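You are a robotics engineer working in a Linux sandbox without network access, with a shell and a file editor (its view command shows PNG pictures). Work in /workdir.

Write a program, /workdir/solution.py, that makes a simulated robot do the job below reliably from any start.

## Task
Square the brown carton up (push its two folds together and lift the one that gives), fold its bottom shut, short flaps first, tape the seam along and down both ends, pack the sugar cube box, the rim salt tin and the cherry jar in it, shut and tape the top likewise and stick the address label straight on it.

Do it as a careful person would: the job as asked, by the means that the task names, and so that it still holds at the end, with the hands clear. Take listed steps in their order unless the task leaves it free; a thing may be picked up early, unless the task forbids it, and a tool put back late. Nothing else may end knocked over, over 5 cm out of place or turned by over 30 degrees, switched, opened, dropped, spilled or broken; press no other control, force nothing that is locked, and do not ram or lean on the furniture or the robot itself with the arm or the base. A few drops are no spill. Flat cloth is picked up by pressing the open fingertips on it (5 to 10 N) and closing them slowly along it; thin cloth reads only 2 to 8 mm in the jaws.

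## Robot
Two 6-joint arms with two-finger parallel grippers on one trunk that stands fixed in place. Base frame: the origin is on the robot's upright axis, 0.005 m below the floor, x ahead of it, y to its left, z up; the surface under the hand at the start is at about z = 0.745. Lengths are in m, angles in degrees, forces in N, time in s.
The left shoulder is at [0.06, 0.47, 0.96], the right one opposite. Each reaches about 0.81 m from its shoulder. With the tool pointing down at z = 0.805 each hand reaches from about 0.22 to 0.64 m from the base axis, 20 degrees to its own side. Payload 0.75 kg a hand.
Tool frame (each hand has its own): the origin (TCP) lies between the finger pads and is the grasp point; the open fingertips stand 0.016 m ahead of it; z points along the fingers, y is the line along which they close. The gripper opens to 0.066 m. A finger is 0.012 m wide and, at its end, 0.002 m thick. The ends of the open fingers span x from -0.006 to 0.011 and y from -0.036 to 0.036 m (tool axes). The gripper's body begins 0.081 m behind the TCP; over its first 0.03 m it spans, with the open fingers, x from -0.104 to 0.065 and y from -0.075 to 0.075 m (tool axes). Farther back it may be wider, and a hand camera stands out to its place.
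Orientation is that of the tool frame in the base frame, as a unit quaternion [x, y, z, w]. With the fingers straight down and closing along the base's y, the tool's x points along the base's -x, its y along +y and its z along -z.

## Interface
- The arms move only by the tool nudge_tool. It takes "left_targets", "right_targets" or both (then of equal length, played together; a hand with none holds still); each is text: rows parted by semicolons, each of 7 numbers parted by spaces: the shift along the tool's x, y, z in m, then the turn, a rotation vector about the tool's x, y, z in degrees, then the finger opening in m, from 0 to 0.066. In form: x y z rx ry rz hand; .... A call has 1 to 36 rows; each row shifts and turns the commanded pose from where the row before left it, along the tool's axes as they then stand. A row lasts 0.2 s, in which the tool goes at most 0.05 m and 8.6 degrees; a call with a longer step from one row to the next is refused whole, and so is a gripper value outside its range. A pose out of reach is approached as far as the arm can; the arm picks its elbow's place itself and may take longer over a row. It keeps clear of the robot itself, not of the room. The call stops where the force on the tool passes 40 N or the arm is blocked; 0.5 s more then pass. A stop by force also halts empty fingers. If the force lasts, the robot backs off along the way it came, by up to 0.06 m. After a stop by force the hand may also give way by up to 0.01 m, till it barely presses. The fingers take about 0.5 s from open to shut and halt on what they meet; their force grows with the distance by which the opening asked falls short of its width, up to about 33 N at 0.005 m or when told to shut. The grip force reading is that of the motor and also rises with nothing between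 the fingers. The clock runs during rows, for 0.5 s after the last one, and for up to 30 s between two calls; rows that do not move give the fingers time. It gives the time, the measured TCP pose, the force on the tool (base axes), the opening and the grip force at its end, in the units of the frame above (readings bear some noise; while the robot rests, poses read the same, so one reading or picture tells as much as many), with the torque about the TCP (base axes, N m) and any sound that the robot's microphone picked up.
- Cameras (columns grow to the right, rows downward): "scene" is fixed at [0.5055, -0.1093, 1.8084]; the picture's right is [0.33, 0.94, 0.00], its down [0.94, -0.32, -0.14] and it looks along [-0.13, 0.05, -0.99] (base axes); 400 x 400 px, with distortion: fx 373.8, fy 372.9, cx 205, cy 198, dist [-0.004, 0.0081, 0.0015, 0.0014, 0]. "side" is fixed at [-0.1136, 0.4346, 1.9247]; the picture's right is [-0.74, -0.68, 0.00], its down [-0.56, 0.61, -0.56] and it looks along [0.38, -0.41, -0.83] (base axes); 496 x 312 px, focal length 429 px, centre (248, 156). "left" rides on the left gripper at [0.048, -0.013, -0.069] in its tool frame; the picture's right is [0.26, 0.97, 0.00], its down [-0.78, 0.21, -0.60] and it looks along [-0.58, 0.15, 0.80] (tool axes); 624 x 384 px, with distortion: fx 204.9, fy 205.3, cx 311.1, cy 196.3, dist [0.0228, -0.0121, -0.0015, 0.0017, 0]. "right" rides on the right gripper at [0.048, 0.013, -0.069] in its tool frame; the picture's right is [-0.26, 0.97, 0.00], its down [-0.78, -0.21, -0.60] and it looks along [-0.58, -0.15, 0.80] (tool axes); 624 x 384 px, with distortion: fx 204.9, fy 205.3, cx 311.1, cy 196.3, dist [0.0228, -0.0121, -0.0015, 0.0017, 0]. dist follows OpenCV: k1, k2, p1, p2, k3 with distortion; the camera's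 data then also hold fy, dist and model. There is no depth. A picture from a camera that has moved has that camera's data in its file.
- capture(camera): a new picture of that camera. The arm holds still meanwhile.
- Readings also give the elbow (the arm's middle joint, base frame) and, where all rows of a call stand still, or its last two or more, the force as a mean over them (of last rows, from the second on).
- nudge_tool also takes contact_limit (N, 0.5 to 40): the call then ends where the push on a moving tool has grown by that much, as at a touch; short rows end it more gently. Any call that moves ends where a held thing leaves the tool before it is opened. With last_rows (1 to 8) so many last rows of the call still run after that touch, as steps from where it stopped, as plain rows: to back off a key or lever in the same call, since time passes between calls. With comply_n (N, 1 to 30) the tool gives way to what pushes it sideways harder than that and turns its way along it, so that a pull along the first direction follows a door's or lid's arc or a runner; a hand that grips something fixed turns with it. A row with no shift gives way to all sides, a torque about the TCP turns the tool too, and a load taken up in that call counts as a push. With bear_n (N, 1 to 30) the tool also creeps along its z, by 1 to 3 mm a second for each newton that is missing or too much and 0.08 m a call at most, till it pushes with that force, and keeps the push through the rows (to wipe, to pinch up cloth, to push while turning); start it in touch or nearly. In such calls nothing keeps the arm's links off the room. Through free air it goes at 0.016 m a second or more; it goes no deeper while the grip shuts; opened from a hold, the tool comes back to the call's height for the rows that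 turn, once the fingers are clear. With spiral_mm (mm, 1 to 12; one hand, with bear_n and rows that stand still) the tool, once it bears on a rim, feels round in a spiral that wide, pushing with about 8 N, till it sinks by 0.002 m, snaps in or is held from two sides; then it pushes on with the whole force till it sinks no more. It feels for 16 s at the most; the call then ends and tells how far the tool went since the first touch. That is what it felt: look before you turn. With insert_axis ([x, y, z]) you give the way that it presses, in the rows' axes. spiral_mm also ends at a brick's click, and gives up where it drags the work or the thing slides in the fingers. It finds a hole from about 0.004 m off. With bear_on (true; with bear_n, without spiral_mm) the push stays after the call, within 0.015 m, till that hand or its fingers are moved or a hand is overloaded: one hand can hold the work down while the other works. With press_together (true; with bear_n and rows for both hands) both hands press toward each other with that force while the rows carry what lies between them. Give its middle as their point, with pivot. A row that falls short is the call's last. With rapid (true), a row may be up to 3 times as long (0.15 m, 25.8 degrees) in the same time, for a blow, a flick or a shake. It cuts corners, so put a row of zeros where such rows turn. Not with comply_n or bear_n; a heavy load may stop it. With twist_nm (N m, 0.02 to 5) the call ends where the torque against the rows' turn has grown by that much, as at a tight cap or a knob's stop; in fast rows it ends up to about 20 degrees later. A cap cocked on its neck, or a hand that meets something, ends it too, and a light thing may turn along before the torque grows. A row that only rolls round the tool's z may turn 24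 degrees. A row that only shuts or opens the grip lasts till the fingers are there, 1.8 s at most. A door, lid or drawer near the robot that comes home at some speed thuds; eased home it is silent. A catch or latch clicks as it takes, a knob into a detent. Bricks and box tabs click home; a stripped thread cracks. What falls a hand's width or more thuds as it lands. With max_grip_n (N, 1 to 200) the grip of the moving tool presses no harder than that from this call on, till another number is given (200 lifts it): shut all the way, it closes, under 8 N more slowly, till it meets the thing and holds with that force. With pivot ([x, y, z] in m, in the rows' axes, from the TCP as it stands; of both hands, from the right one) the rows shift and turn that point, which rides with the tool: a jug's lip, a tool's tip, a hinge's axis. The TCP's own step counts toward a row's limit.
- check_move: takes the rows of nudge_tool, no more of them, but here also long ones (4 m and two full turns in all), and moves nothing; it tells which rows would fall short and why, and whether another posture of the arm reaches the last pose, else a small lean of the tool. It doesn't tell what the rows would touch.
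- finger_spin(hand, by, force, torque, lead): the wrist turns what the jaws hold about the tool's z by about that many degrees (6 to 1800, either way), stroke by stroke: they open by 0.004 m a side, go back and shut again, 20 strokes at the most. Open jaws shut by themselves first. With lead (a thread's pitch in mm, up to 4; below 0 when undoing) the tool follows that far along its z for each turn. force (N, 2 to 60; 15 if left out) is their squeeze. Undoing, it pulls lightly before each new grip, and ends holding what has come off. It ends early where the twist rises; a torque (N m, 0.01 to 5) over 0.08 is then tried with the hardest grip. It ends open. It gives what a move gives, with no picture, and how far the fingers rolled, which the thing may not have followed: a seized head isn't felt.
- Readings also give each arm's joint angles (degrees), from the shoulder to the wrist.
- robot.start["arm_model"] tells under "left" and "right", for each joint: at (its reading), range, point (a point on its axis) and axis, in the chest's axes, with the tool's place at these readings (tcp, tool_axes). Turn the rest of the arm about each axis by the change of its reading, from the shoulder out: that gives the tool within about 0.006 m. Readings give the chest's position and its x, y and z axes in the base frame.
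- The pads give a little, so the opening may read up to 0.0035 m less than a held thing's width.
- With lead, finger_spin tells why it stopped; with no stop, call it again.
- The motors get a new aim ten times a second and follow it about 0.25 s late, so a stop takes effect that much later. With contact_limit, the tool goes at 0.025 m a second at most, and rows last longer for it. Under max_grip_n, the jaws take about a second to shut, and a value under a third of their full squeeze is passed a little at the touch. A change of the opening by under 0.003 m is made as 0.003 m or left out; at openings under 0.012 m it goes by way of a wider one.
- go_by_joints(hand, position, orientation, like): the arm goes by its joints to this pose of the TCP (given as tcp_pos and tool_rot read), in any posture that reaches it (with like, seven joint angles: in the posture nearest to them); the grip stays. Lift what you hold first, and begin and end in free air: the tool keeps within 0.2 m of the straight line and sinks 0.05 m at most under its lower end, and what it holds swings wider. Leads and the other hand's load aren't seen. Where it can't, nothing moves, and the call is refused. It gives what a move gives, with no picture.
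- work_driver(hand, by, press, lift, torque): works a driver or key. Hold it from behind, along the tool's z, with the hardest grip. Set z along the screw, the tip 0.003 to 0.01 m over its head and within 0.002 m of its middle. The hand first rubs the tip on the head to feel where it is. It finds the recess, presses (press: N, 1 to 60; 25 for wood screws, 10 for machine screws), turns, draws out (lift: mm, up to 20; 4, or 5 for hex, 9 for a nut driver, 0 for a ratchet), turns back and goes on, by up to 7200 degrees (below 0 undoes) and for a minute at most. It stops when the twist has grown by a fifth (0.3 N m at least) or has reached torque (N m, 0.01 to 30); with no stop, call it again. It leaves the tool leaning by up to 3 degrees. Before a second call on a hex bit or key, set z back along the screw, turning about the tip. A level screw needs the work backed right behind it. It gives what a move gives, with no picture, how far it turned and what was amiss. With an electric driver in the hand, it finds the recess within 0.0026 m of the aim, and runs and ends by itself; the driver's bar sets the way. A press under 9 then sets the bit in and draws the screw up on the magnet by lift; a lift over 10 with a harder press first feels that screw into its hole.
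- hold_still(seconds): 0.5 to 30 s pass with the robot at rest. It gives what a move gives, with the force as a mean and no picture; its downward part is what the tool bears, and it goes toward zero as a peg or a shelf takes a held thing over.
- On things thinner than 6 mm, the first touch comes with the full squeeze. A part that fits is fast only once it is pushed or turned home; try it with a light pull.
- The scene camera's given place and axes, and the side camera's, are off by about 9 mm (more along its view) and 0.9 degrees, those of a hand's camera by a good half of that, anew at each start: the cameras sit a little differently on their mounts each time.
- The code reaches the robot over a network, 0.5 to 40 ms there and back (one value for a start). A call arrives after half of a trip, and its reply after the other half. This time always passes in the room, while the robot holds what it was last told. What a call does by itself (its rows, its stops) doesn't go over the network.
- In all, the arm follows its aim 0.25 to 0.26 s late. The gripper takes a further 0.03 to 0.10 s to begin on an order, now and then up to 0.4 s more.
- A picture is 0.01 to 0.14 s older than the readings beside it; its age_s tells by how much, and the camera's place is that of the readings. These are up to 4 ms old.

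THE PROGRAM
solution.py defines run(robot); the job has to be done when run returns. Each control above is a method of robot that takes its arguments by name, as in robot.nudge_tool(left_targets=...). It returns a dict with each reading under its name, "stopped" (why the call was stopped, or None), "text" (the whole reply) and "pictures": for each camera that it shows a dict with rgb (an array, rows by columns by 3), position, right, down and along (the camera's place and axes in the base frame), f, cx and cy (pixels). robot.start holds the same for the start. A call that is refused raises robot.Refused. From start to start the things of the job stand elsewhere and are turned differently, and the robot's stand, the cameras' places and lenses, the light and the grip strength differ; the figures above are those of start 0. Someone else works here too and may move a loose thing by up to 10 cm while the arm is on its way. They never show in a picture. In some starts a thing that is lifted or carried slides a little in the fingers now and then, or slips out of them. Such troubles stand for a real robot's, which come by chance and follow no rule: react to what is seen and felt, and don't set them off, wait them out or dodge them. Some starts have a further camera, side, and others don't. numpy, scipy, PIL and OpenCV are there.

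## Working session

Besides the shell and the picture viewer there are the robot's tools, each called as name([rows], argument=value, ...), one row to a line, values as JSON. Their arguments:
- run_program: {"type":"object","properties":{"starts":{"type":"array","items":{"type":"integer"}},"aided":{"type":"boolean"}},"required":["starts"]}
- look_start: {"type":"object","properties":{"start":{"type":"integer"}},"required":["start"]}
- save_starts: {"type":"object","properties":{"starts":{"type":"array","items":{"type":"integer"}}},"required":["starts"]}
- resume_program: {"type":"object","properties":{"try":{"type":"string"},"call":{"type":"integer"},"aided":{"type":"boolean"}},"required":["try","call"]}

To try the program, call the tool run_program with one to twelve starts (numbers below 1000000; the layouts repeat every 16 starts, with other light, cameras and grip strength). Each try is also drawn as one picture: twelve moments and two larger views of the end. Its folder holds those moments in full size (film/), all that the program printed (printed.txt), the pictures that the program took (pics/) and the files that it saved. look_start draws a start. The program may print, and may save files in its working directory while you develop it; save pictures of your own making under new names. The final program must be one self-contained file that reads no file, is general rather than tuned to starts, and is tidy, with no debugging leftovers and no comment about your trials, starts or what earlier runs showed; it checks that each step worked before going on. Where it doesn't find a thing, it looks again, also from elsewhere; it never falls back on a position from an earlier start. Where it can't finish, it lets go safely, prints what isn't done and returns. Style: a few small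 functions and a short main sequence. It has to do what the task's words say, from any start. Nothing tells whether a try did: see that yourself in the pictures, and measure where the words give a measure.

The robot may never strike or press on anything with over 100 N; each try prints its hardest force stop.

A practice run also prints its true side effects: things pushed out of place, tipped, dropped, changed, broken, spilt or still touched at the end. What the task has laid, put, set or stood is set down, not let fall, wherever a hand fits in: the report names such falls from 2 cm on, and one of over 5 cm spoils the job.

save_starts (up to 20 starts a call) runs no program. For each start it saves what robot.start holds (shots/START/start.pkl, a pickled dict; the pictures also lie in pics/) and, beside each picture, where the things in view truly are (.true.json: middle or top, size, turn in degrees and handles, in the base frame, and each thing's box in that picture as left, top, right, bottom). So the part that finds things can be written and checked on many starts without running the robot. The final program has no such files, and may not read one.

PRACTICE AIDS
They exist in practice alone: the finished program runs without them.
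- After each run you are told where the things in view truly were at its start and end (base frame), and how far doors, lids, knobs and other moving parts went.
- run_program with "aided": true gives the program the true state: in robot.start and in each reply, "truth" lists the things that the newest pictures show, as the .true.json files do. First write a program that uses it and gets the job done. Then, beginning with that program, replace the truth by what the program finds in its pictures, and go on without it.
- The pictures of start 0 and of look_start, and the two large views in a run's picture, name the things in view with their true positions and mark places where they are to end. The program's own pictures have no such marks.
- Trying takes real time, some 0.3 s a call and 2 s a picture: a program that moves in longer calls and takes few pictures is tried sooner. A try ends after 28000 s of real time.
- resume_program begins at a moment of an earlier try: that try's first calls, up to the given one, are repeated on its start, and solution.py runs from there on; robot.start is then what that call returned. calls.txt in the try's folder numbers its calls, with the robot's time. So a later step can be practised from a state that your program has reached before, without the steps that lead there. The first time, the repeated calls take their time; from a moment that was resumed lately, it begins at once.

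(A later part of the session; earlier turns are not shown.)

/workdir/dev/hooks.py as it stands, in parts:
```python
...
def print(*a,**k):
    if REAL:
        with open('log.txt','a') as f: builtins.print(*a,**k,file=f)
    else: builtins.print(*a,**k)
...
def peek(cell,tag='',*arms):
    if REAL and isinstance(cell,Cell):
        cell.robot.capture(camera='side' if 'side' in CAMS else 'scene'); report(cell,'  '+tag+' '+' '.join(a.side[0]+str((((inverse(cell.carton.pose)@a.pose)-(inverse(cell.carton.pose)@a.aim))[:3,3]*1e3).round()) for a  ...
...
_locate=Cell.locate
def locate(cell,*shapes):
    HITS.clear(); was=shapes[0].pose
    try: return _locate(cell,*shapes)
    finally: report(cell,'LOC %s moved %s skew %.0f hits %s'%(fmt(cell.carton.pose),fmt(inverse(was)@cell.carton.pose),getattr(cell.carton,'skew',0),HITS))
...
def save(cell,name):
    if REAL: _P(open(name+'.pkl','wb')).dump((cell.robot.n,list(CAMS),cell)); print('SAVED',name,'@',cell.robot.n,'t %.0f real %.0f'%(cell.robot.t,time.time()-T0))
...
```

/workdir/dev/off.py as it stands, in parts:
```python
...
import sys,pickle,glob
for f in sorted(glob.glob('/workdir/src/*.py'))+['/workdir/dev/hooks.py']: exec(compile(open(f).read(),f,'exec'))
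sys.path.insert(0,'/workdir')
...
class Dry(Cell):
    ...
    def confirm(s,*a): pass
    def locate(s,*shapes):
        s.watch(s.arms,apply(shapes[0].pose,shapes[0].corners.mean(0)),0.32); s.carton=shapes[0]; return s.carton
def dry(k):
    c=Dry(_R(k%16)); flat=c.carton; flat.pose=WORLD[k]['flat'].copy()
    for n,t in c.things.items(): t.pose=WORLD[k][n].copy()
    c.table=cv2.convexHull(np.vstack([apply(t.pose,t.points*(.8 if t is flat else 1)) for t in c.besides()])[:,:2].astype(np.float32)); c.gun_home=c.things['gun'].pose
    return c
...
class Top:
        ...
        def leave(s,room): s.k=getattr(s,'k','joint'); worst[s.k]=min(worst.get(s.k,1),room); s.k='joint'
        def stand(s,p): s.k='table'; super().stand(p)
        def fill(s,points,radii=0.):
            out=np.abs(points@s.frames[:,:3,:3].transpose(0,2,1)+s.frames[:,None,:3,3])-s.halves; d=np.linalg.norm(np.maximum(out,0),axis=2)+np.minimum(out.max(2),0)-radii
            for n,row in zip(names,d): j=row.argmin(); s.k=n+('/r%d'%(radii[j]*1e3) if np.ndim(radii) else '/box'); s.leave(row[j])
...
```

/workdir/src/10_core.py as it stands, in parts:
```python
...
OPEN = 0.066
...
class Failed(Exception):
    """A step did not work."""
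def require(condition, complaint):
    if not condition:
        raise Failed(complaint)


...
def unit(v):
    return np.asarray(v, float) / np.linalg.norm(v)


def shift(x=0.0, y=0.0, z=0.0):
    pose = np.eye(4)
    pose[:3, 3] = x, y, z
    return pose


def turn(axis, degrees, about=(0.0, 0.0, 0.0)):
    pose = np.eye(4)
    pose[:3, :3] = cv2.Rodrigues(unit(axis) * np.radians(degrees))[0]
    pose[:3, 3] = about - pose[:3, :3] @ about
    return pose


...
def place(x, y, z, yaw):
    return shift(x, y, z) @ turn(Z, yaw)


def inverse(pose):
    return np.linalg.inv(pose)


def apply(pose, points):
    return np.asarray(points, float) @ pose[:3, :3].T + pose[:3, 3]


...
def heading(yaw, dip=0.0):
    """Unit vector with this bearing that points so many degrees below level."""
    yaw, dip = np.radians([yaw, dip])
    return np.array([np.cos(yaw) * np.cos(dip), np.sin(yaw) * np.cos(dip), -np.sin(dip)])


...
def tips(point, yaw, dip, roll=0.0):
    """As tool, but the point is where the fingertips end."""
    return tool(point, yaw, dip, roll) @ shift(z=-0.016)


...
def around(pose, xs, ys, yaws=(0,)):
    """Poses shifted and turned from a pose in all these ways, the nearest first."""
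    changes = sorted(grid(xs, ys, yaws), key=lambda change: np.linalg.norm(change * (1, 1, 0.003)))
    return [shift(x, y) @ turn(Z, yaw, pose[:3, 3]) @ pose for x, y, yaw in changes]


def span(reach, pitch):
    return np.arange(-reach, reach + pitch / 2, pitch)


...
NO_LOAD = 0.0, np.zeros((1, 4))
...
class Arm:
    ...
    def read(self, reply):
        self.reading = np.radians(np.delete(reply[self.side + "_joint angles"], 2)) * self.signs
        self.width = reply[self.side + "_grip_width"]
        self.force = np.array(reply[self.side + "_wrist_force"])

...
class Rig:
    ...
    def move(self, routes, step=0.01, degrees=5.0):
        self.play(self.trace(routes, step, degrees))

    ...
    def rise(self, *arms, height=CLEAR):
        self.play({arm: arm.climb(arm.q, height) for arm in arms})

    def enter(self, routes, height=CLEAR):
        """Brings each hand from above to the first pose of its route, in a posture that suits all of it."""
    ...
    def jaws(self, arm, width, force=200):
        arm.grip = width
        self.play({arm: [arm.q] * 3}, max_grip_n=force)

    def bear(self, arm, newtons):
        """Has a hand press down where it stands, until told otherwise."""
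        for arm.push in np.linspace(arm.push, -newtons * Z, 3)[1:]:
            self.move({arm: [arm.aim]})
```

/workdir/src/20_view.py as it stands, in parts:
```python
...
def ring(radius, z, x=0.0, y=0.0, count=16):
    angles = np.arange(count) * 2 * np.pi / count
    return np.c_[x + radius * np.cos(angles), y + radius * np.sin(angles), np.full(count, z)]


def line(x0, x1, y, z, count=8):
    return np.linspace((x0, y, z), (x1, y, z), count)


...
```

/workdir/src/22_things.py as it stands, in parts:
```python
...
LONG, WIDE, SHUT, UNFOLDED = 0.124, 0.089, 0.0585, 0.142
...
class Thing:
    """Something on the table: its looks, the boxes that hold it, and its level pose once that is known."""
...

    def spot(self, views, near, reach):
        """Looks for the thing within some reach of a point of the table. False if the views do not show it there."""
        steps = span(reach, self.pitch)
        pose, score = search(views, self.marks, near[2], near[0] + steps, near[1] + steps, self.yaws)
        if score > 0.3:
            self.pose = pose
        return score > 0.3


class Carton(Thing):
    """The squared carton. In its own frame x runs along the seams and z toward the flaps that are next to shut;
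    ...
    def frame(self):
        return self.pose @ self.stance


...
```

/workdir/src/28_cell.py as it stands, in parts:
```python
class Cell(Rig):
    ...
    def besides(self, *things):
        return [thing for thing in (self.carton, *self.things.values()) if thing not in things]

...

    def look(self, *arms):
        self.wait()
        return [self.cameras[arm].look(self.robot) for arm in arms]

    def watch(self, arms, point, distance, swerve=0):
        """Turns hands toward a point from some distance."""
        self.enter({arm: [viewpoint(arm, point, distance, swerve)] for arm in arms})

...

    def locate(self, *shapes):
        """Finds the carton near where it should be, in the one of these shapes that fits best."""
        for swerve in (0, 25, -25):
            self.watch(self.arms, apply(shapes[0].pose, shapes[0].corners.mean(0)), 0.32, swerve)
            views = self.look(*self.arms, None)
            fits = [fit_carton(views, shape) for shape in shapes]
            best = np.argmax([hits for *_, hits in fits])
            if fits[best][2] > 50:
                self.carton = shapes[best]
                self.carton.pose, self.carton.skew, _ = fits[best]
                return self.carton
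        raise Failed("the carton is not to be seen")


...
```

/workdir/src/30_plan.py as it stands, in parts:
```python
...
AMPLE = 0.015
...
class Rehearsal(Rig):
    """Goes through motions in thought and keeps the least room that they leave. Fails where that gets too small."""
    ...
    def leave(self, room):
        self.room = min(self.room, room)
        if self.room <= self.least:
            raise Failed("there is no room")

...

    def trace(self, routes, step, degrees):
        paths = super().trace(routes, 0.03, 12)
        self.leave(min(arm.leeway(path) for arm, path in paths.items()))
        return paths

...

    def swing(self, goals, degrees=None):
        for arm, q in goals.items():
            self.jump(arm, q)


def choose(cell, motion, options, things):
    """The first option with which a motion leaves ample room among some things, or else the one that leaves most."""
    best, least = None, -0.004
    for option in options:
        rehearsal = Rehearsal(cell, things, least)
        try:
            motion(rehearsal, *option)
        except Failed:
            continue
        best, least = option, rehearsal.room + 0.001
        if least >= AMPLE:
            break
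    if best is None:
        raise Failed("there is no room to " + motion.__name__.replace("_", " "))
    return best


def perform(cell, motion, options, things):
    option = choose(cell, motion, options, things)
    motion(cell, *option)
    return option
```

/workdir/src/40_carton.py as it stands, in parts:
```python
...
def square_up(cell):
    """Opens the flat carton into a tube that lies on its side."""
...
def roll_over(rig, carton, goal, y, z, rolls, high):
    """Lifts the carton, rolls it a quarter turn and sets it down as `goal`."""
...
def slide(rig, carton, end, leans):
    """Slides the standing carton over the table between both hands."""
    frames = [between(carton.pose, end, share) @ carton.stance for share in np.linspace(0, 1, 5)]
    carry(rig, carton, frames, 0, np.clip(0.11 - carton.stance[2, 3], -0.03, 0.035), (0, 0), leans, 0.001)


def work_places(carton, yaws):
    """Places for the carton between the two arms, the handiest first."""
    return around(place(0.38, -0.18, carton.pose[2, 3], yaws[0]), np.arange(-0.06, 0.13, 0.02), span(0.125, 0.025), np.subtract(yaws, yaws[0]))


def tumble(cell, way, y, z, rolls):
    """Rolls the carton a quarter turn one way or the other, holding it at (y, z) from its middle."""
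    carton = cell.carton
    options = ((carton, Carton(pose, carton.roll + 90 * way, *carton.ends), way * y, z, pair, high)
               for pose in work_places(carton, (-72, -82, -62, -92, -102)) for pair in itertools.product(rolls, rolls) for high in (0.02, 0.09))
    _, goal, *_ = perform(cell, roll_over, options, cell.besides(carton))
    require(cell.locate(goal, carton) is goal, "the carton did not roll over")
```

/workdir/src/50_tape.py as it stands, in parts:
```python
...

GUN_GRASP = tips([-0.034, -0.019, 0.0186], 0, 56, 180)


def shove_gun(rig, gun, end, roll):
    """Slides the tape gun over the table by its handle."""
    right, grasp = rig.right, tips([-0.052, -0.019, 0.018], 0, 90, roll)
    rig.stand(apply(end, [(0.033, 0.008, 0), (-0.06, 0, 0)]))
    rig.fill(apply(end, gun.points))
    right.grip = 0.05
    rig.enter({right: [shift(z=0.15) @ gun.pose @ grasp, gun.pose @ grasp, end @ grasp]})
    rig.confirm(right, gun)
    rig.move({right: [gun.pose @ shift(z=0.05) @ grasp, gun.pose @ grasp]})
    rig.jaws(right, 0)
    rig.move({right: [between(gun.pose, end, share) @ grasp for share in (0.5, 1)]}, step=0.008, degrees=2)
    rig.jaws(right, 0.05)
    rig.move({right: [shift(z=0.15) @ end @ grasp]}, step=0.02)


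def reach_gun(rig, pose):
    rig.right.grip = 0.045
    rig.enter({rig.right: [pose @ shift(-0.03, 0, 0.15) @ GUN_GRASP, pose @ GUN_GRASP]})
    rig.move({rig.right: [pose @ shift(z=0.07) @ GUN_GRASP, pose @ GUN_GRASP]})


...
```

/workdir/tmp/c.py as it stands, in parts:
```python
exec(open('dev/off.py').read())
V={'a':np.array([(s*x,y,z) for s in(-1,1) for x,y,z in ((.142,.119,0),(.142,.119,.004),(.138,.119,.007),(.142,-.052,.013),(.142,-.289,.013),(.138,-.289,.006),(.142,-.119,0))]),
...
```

```bash
cd /workdir && python3 - <<'E'
s=open('src/30_plan.py').read()
a=s.index('    def swing(self')
s=s[:a]+'''    def swing(self, goals, degrees=None):
        super().swing(goals, 15)


def rehearse(cell, motion, options, things, least=-0.004):
    """The first option with which a motion leaves ample room among some things, or else the best; and that room."""
    best = None
    for option in options:
        rehearsal = Rehearsal(cell, things, least)
        try:
            motion(rehearsal, *option)
        except Failed:
            continue
        best, least = option, rehearsal.room + 0.001
        if least >= AMPLE:
            break
    require(best, "there is no room to " + motion.__name__.replace("_", " "))
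    return best, least


def choose(cell, motion, options, things):
    return rehearse(cell, motion, options, things)[0]


def perform(cell, motion, options, things):
    option = choose(cell, motion, options, things)
    motion(cell, *option)
    return option
'''
s=s.replace('''        if self.room <= self.least:
            raise Failed("there is no room")''','''        require(self.room > self.least, "there is no room")''').replace('''    def trace(self''','''    def holds(self, arm, low, high, name):
        pass

    def trace(self''')
open('src/30_plan.py','w').write(s)
s=open('src/28_cell.py').read()
s=s.replace('''    def look(self, *arms):''','''    def holds(self, arm, low, high, name):
        require(low < arm.width < high, "the hand does not hold the " + name)

    def look(self, *arms):''')
s=s.replace('def locate(self, *shapes):','def locate(self, *shapes, arms=None):').replace('''            self.watch(self.arms, apply(shapes[0].pose, shapes[0].corners.mean(0)), 0.32, swerve)
            views = self.look(*self.arms, None)''','''            self.watch(arms, apply(shapes[0].pose, shapes[0].corners.mean(0)), 0.32, swerve)
            views += self.look(*arms, None)''').replace('''        for swerve in (0, 25, -25):
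''','''        arms, views = arms or self.arms, []
        for swerve in (0, 25, -25):
''')
open('src/28_cell.py','w').write(s)
s=open('dev/hooks.py').read()
s=s.replace('def locate(cell,*shapes):','def locate(cell,*shapes,**k):').replace('_locate(cell,*shapes)','_locate(cell,*shapes,**k)'); open('dev/hooks.py','w').write(s)
s=open('dev/off.py').read()
s=s.replace('def locate(s,*shapes):','def holds(s,*a): pass\n    def locate(s,*shapes,arms=None):').replace('s.watch(s.arms,','s.watch(arms or s.arms,'); open('dev/off.py','w').write(s)

s=open('src/50_tape.py').read()
a=s.index('def reach_gun')
s=s[:a].replace('''56, 180)
''','''56, 180)
GUN_HANG = turn(Y, -21, (-0.033, 0, 0.022)) @ GUN_GRASP
GUN_BALLS = np.array([(0.01, 0, 0.029, 0), (-0.14, -0.019, 0.029, 0.018), (-0.1, -0.019, 0.029, 0.018), (0.11, -0.025, 0.029, 0.028),
                      (0.14, -0.051, 0.012, 0.013), (0.14, -0.051, 0.046, 0.013),
                      *((*point, 0.031) for point in ring(0.027, 0.029, 0.033, 0.008, 6))])
ROLLER, ON_WALL, ON_TOP = shift(0.14, -0.051, 0.029), LONG + 0.0125, SHUT + 0.012
''').replace('''    rig.jaws(right, 0)
''','''    rig.jaws(right, 0)
    rig.holds(right, 0.015, 0.028, gun.name)
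''').replace('''    rig.move({right: [shift(z=0.15) @ end @ grasp]}, step=0.02)
''','''    rig.move({right: [shift(z=0.15) @ end @ grasp]}, step=0.02)
''')+'''def take_gun(rig, gun):
    """Lifts the tape gun by its handle. It swings down in the fingers until it rests against the hand."""
    right = rig.right
    right.grip = 0.045
    rig.enter({right: [gun.pose @ shift(-0.03, 0, 0.15) @ GUN_GRASP, gun.pose @ GUN_GRASP]})
    rig.confirm(right, gun)
    rig.move({right: [gun.pose @ shift(z=0.07) @ GUN_GRASP, gun.pose @ GUN_GRASP]})
    rig.jaws(right, 0)
    rig.holds(right, 0.015, 0.028, gun.name)
    right.load = 0.42, np.c_[apply(inverse(GUN_HANG), GUN_BALLS[:, :3]), GUN_BALLS[:, 3]]
    rig.move({right: [gun.pose @ shift(z=0.09) @ GUN_GRASP]}, step=0.008)
    rig.holds(right, 0.015, 0.028, gun.name)


def lay_gun(rig, gun):
    right = rig.right
    rig.enter({right: [gun.pose @ shift(z=0.22) @ GUN_GRASP, gun.pose @ GUN_GRASP]})
    rig.move({right: [gun.pose @ shift(z=0.09) @ GUN_GRASP]}, step=0.02)
    rig.move({right: [gun.pose @ GUN_GRASP]}, step=0.006)
    right.load = NO_LOAD
    rig.jaws(right, 0.045)
    rig.move({right: [gun.pose @ shift(z=0.1) @ GUN_GRASP]}, step=0.02)


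def bring_gun(cell, ends):
    """Slides the tape gun to the first of these places where the hand can take it."""
    gun = cell.things["gun"]

    def free_the_gun(rig, end, roll):
        if not np.allclose(end, gun.pose):
            shove_gun(rig, gun, end, roll)
        take_gun(rig, gun.at(end))

    end, roll = choose(cell, free_the_gun, itertools.product(ends, [0]), cell.besides(gun))
    if not np.allclose(end, gun.pose):
        shove_gun(cell, gun, end, roll)
        gun.pose = end
        cell.confirm(cell.right, gun)


def free_gun(cell):
    bring_gun(cell, around(cell.things["gun"].pose, span(0.2, 0.02), (0, 0.03), (0, -20, 20, -40, 40)))


def roller_at(frame, x, z, angle, push_x=0.0, push_z=0.0):
    """The hand's pose that has the gun's roller at (x, z) of the carton with its handle at an angle from the way it goes,
    allowing for how the grip gives under the roller's push."""
    handle = -heading(0, angle)
    roller = shift(x, 0, z)
    roller[:3, :3] = np.column_stack([-handle, np.cross(Y, handle), -Y])
    hand, push = roller @ inverse(ROLLER) @ GUN_HANG, np.array([push_x, 0, push_z])
    pads = apply(hand, (0, 0, 0.012))
    return frame @ shift(*0.002 * push) @ turn(hand[:3, 0], 20 * np.cross(roller[:3, 3] - pads, push) @ hand[:3, 0], pads) @ hand


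def run_tape(rig, frame, angle, aside):
    """Rolls tape up the far end wall, along the seam and down the near one, and cuts it, while the left hand holds the carton."""
    left, right = rig.arms
    strokes = [[roller_at(frame, *stage) for stage in stroke] for stroke in (
        [(0.16, 0.12, 100), (0.155, 0.012, angle), (ON_WALL, 0.012, angle)],
        [(ON_WALL, 0.012, angle, -4.5), (ON_WALL, 0.048, angle, -4.5), (ON_WALL, ON_TOP, angle - 8, -3),
         (0.095, ON_TOP, 84, 0, -7), (0.06, ON_TOP, 80, 0, -7)],
        [(-0.122, ON_TOP, 80, 0, -7), (-0.122, ON_TOP, 78), (-0.13, ON_TOP, 45), (-0.141, 0.064, 25), (-0.142, 0.04, 22),
         (-ON_WALL, 0.04, 22, 4.5), (-ON_WALL, 0.015, 22, 4.5)],
        [(-0.142, 0.015, 40), (-0.15, 0, 65), (-0.165, -0.015, 75)])]
    away = frame @ shift(*-0.075 * heading(-aside)) @ inverse(frame) @ strokes[-1][-1]
    rig.enter({right: sum(strokes, [])})
    rig.move({right: strokes[0]})
    rig.bear(left, 18)
    rig.move({right: strokes[1]}, step=0.005, degrees=2.5)
    peek(rig, "far", left, right)
    rig.bear(left, 0)
    left.grip, beside = 0.0, frame @ tips([-0.03, 0.066, 0.06], -35, 32, -30)
    rig.move({left: [shift(z=0.025) @ left.aim, shift(z=0.02) @ beside, beside]})
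    rig.bear(left, 22)
    rig.move({right: strokes[2]}, step=0.005, degrees=2.5)
    peek(rig, "near", left, right)
    rig.move({right: [*strokes[3], away, shift(z=0.12) @ away]}, step=0.006, degrees=3)
    rig.bear(left, 0)
    rig.move({left: [shift(z=0.05) @ beside]})
    peek(rig, "cut")
'''
open('src/50_tape.py','w').write(s)
s=open('src/22_things.py').read()
s=s.replace('''    def spot(self''','''    def at(self, pose):
        """The same thing, imagined elsewhere."""
        other = copy.copy(self)
        other.pose = pose
        return other

    def spot(self''')
open('src/22_things.py','w').write(s)
E
cat > src/45_flaps.py <<'E'


# ---------------------------------------------------------------- folding the flaps

def on_flap(inward, angle, reach, along, gap):
    """A point a gap outside the flap that folds along `inward`, when that is folded by an angle."""
    cos, sin = np.cos(np.radians(angle)), np.sin(np.radians(angle))
    hinge = -inward * (0.122, 0.087, 0) + Z * (0.056 if inward[1] else 0.0515) + along * np.abs(np.cross(Z, inward))
    return hinge + reach * (sin * inward + cos * Z) + gap * (sin * Z - cos * inward)


def crease_short_flaps(rig, frame):
    """Folds both short flaps in beyond level, so that they spring back only part of the way."""
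    left, right = rig.arms
    left.grip = right.grip = 0.0
    stages = [(0, 0.03), *((angle, 0) for angle in (*range(0, 111, 10), 110, 110, 100, 85, 70, 55))]
    routes = {left: [frame @ tips(on_flap(X, angle, 0.064, 0, gap + 0.003), 0, np.interp(angle, (0, 90), (35, 55)))
                     for angle, gap in stages],
              right: [frame @ tips(on_flap(-X, angle, np.interp(angle, (0, 60), (0.07, 0.061)), 0,
                                           gap + np.interp(angle, (0, 90), (0.012, 0.003))), 0, 90) for angle, gap in stages]}
    rig.enter(routes)
    rig.move(routes, step=0.012)
    rig.move({left: [shift(z=0.01) @ left.aim @ shift(z=-0.06)], right: [shift(z=0.07) @ right.aim]}, step=0.02)


def fold_long_flaps(rig, frame):
    """Folds the long flaps over the short ones, which the right hand holds down meanwhile. The left hand stays on them."""
    left, right = rig.arms
    height = frame[2, 3] + 0.19
    pinch = [frame @ shift(x, 0.087, 0.056) @ turn(X, angle) @ tips([0, 0, 0.06], 0, 12)
             for x, angle in ((-0.17, 0), *((-0.09, angle) for angle in range(0, 71, 10)))]
    wedge = [frame @ shift(x, y, z) @ turn(X, tilt) @ tips([0, 0, 0], 0, 62, -90) @ shift(y=0.034)
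             for x, y, z, tilt in ((0.08, 0.01, 0.2, 20), (0.075, 0.01, 0.1, 30), (0.056, 0.026, 0.055, 35), (0.056, 0.026, 0.048, 35))]
    front = [frame @ tips(on_flap(Y, angle, np.interp(angle, (40, 70), (0.071, 0.062)), np.interp(angle, (70, 80), (-0.07, 0.05)), gap),
                          90, np.interp(angle, (0, 60, 80, 90), (45, 60, 60, 80)))
             for angle, gap in ((0, 0.04), *((angle, 0.002) for angle in range(0, 91, 10)))]
    back = [frame @ tips(on_flap(-Y, angle, 0.065, -0.048, gap), -28, 40) @ shift(y=-0.034)
            for angle, gap in ((25, 0.03), *((angle, 0.004) for angle in range(30, 91, 10)))]
    left.grip, right.grip = 0.05, OPEN
    rig.enter({left: pinch}, height - 0.09)
    rig.move({left: pinch[1:2]})
    rig.jaws(left, 0)
    rig.holds(left, 0.0005, 0.008, "flap")
    peek(rig, "pinch %.4f" % left.width, left)
    rig.enter({right: wedge}, height)
    rig.move({right: wedge})
    peek(rig, "wedge", right)
    rig.move({left: pinch[1:7]}, step=0.008, degrees=4)
    peek(rig, "roll", left)
    rig.move({right: [frame @ shift(0, -0.03, 0.06) @ inverse(frame) @ right.aim, wedge[0]]})
    rig.move({left: pinch[7:]}, step=0.008, degrees=4)
    right.grip = 0.03
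    rig.enter({right: front}, height)
    rig.move({right: front})
    peek(rig, "front", left, right)
    rig.jaws(left, 0.02)
    rig.move({left: [left.aim @ shift(z=-0.07)]})
    left.grip = OPEN
    rig.enter({left: back}, height)
    rig.move({left: back})
    rig.bear(left, 8)
    rig.rise(right)


def bring_carton(cell, yaws, work):
    """Slides the carton to the handiest place at one of these angles where there is room for some work on it."""
    carton = cell.carton

    def make_room(rig, end, leans):
        rig.stand(apply(end, carton.corners * 0.6))
        slide(rig, carton, end, leans)
        work(rig, carton.at(end))

    end, leans = choose(cell, make_room, itertools.product(work_places(carton, yaws), [(25, 38)]), cell.besides(carton))
    slide(cell, carton, end, leans)
    carton.pose = end
    return cell.locate(carton)


def seal(cell):
    """Shuts and tapes the carton's upper end."""
    def close(rig, carton):
        run_tape(hold_shut(rig, carton), carton.frame, 106, 50)

    def hold_shut(rig, carton):
        crease_short_flaps(rig, carton.frame)
        fold_long_flaps(rig, carton.frame)
        rig.right.load = 0.42, np.c_[apply(inverse(GUN_HANG), GUN_BALLS[:, :3]), GUN_BALLS[:, 3]]
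        return rig

    carton, gun = bring_carton(cell, (-42, -52, -32, -62), close), cell.things["gun"]
    save(cell, "placed%d" % (carton.ends[0] < 0.1))
    shut_and_tape(cell)


def shut_and_tape(cell):
    carton, gun = cell.carton, cell.things["gun"]
    crease_short_flaps(cell, carton.frame)
    fold_long_flaps(cell, carton.frame)
    carton = cell.locate(Carton(carton.pose, 0, carton.ends[0], SHUT), arms=[cell.right])
    save(cell, "shut%d" % (carton.ends[0] < 0.1))
    tape(cell)


def tape(cell):
    carton, gun = cell.carton, cell.things["gun"]
    take_gun(cell, gun)
    perform(cell, run_tape, itertools.product([carton.frame], (118, 106), (0, 50)), cell.besides(carton, gun))
    cell.rise(cell.left)
    lay_gun(cell, gun)
    cell.locate(carton)
E
cat > src/60_pack.py <<'E'


# ---------------------------------------------------------------- the goods

SLOTS = {"sugar": (0.001, 76, (0, 180)), "tin": (-0.081, 115, (0,)), "jar": (0.082, 115, (180,))}


def reach_good(rig, side, good, grasp, then=()):
    arm = rig.arms[side]
    arm.grip = OPEN
    rig.enter({arm: [good.pose @ grasp @ shift(z=-0.1), good.pose @ grasp, *then]})
    rig.confirm(arm, good)
    rig.move({arm: [good.pose @ grasp @ shift(z=-0.06), good.pose @ grasp]})


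def move_good(rig, side, good, grasp, end, height):
    """Picks a good up, carries it at some height and sets it down."""
    arm, width = rig.arms[side], 2 * good.boxes[0, 1, 1]
    rig.stand([end[:3, 3]])

    def route():
        inward = 0.2 * (height - 0.085) * unit((arm.shoulder - good.pose[:3, 3]) * (1, 1, 0))
        return [pose @ grasp for pose in (shift(z=0.085) @ good.pose, shift(*inward + height * Z) @ good.pose, shift(z=height) @ end, end)]

    reach_good(rig, side, good, grasp, route())
    rig.jaws(arm, 0, 14)
    arm.grip = width
    arm.load = 0.1, np.c_[apply(inverse(grasp), line(*(good.boxes[0, :, 0] - good.boxes[0, :, 1]), 0, 0.025, 3)[[1, 0, 2]]), [0.02] * 3]
    for pose in route():
        rig.holds(arm, width - 0.008, width + 0.006, good.name)
        arm.grip = 0 if isinstance(rig, Cell) else width
        rig.move({arm: [pose]}, step=0.012, degrees=4)
    arm.load = NO_LOAD
    rig.jaws(arm, width + 0.01)
    rig.move({arm: [shift(z=height) @ arm.aim]}, step=0.015)


def grasps(good, dips):
    yaws = (0, 180) if len(good.yaws) > 1 else range(0, 360, 30)
    return [(yaw, tips((0, 0, good.boxes[0, 1, 2] / 2 - 0.008), yaw, dip)) for dip in dips for yaw in yaws]


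def set_aside(cell, name, zone):
    """Moves a good, with either hand, to a place off a zone from where the right hand can pack it."""
    good, dip = cell.things[name], SLOTS[name][1]
    things = [*cell.besides(good), zone]

    def ways(end):
        turns = (0, 180) if len(good.yaws) > 1 else (0, -40, 40)
        return [(side, good, grasp, end @ turn(Z, yaw), 0.085)
                for _, grasp in grasps(good, (90, 75, 62)) for side in (0, 1) for yaw in turns]

    def hand_over(rig, end):
        rig.fill(apply(end, good.points))
        rig.stand([end[:3, 3]])
        pickups = [(1, good.at(end), grasp) for _, grasp in grasps(good, [dip])]
        rig.leave(rehearse(cell, reach_good, pickups, cell.besides(good), rig.least)[1])
        rig.leave(rehearse(cell, move_good, ways(end), cell.besides(good), rig.least)[1])

    middle = place(0.3, 0.03, good.pose[2, 3], 90 * (len(good.yaws) > 1))
    end, = choose(cell, hand_over, zip(around(middle, span(0.15, 0.03), span(0.09, 0.03), (0, -35, 35)[:len(good.yaws)])), things)
    perform(cell, move_good, ways(end), cell.besides(good))
    good.pose = end


def pack(cell, name):
    """Puts a good in its place on the carton's floor."""
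    good, (x, dip, facings) = cell.things[name], SLOTS[name]
    carton = cell.locate(cell.carton)
    walls = Thing("walls", None, [np.sort(np.array(box) * (side, side, 1), 0) for side in (-1, 1) for box in (
        [(0.122, -WIDE, 0), (LONG, WIDE, 0.196)], [(-LONG, 0.087, 0), (LONG, WIDE, 0.2)])], None).at(carton.pose)

    def ways():
        return [(1, good, grasp, carton.pose @ place(x, 0, 0.009, facing - yaw), 0.23)
                for yaw, grasp in grasps(good, [dip]) for facing in facings]

    try:
        choose(cell, move_good, ways(), [*cell.besides(good, carton), walls])
    except Failed:
        set_aside(cell, name, carton)
    perform(cell, move_good, ways(), [*cell.besides(good, carton), walls])
    del cell.things[name]
E
cat > src/70_label.py <<'E'


# ---------------------------------------------------------------- the label

LABEL = shift(-0.01, 0.044, SHUT)


def stick_label(rig, feeder, frame, roll):
    """Peels the label off its feeder with the left hand, and dabs it down on the carton with the right."""
    left, right = rig.arms
    pinch, spot = tips([-0.04, 0, 0.073], 0, 20, roll), frame @ LABEL
    lay = [spot @ tips([x, 0, z], 0, 20, roll) for x, z in ((-0.02, 0.1), (-0.02, 0.055), (-0.034, 0.03), (-0.039, 0.012))]

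    def dab(x):
        press = spot @ tips([x, 0, 0], 180, 80)
        rig.move({right: [shift(z=0.015) @ right.aim, shift(z=0.015) @ press, press]}, step=0.008)
        rig.bear(right, 8)
        rig.bear(right, 0)

    left.grip, right.grip = OPEN, 0.04
    rig.enter({left: [feeder.pose @ tips([-0.06, 0, 0.19], 0, 55, roll), feeder.pose @ pinch, *lay]})
    rig.confirm(left, feeder)
    left.grip = 0.024
    rig.move({left: [feeder.pose @ shift(z=0.03) @ pinch @ shift(z=-0.05), feeder.pose @ pinch @ shift(z=-0.04), feeder.pose @ pinch]}, step=0.008)
    rig.jaws(left, 0)
    rig.move({left: [feeder.pose @ shift(x, 0, z) @ pinch for x, z in ((0, 0.015), (-0.02, 0.03), (-0.03, 0.08), (-0.03, 0.14))]}, step=0.006)
    rig.enter({right: [spot @ tips([x, 0, z], 180, 80) for x, z in ((0.09, 0.06), (0.047, 0), (-0.05, 0))]})
    rig.move({left: lay[:1]}, step=0.02)
    rig.move({left: lay[1:]}, step=0.006)
    for x in (0.047, 0.033, 0.019):
        dab(x)
    rig.jaws(left, 0.012)
    rig.move({left: [spot @ tips([x, 0, z], 0, 20, roll) for x, z in ((-0.08, 0.014), (-0.16, 0.05))]}, step=0.007)
    for x in (0.005, -0.009, -0.023, -0.037, -0.051):
        dab(x)
    rig.rise(left, right)


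def label(cell):
    feeder, carton = cell.things["feeder"], cell.carton
    perform(cell, stick_label, [(feeder, carton.frame, roll) for roll in (90, -90)], cell.besides(feeder, carton))
E
cat > src/90_main.py <<'E'


# ---------------------------------------------------------------- the job

def stand_on_end(cell):
    tumble(cell, -1, 0.012, 0.05, (0, 180))


def lay_on_side(cell):
    def lift(rig, carton):
        roll_over(rig, carton, Carton(carton.pose, -90, *carton.ends), -0.05, 0.012, (90, -90), 0.02)

    bring_carton(cell, (-72, -82, -92), lift)
    tumble(cell, -1, 0.05, 0.012, (90, -90))


def stand_upright(cell):
    tumble(cell, -1, 0.038, 0.035, (90, -90))
    cell.carton = Carton(cell.carton.pose, 0, SHUT, UNFOLDED)
E
cat > tmp/p.py <<'E'
exec(open('dev/off.py').read())
for k in map(int,sys.argv[1:]):
    print('\n==',k,end=' '); c=dry(k)
    try:
        free_gun(c); square_up(c); stand_on_end(c); print('\n  ',end=''); seal(c); lay_on_side(c); stand_upright(c); print('\n  ',end='')
        for n in SLOTS: pack(c,n)
        print('\n  ',end=''); seal(c); label(c)
    except Failed as e: print('FAILED',e,[f.name for f in traceback.extract_tb(e.__traceback__)][1:])
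E
python3 tmp/p.py 4 | sed 's/0\././g; s/ \[\(carton\)*/[/g; s/ ; /;/g'
```

```text
== 4 free_the_gun 0s[(.472 -.561 12) 0];lift_fold 0s[(.360 -.180 5) -.025 80 0];slide_flat 0s[(.401 -.137 2) (.360 -.180 5) -.035 80 15 0];lift_fold 0s[(.360 -.180 5) -.025 80 0];bend_it 0s[(.380 -.205 5)];roll_over 0s[(.380 -.205 -85) (.400 -.180 -72) -.012 .05[0 0] .02];
  make_room 7s[(.380 -.205 -52)[25 38]] joint=6 base/r15=7; run_tape 0s[(.380 -.205 -52) 118 0];make_room 3s[(.380 -.180 -82)[25 38]] base/r15=9; roll_over 0s[(.380 -.180 -82) (.380 -.155 -72) -.05 .012[90 90] .02];roll_over 32s[(.380 -.155 -72) (.380 -.130 -92) -.038 .035[-90 90] .02] box/r30=10 feeder/r14=12 joint=12; 
  NO move_good[1 box(.337 .190 132) (-.004 .000 180) (.380 -.131 -92) .23] the right arm does not reach=-1000
NO hand_over[(.300 .030 90)] joint=-36 carton/box=-11 tin/box=-11
FAILED there is no room to hand over['pack', 'set_aside', 'choose', 'choose', 'rehearse', 'require']
```

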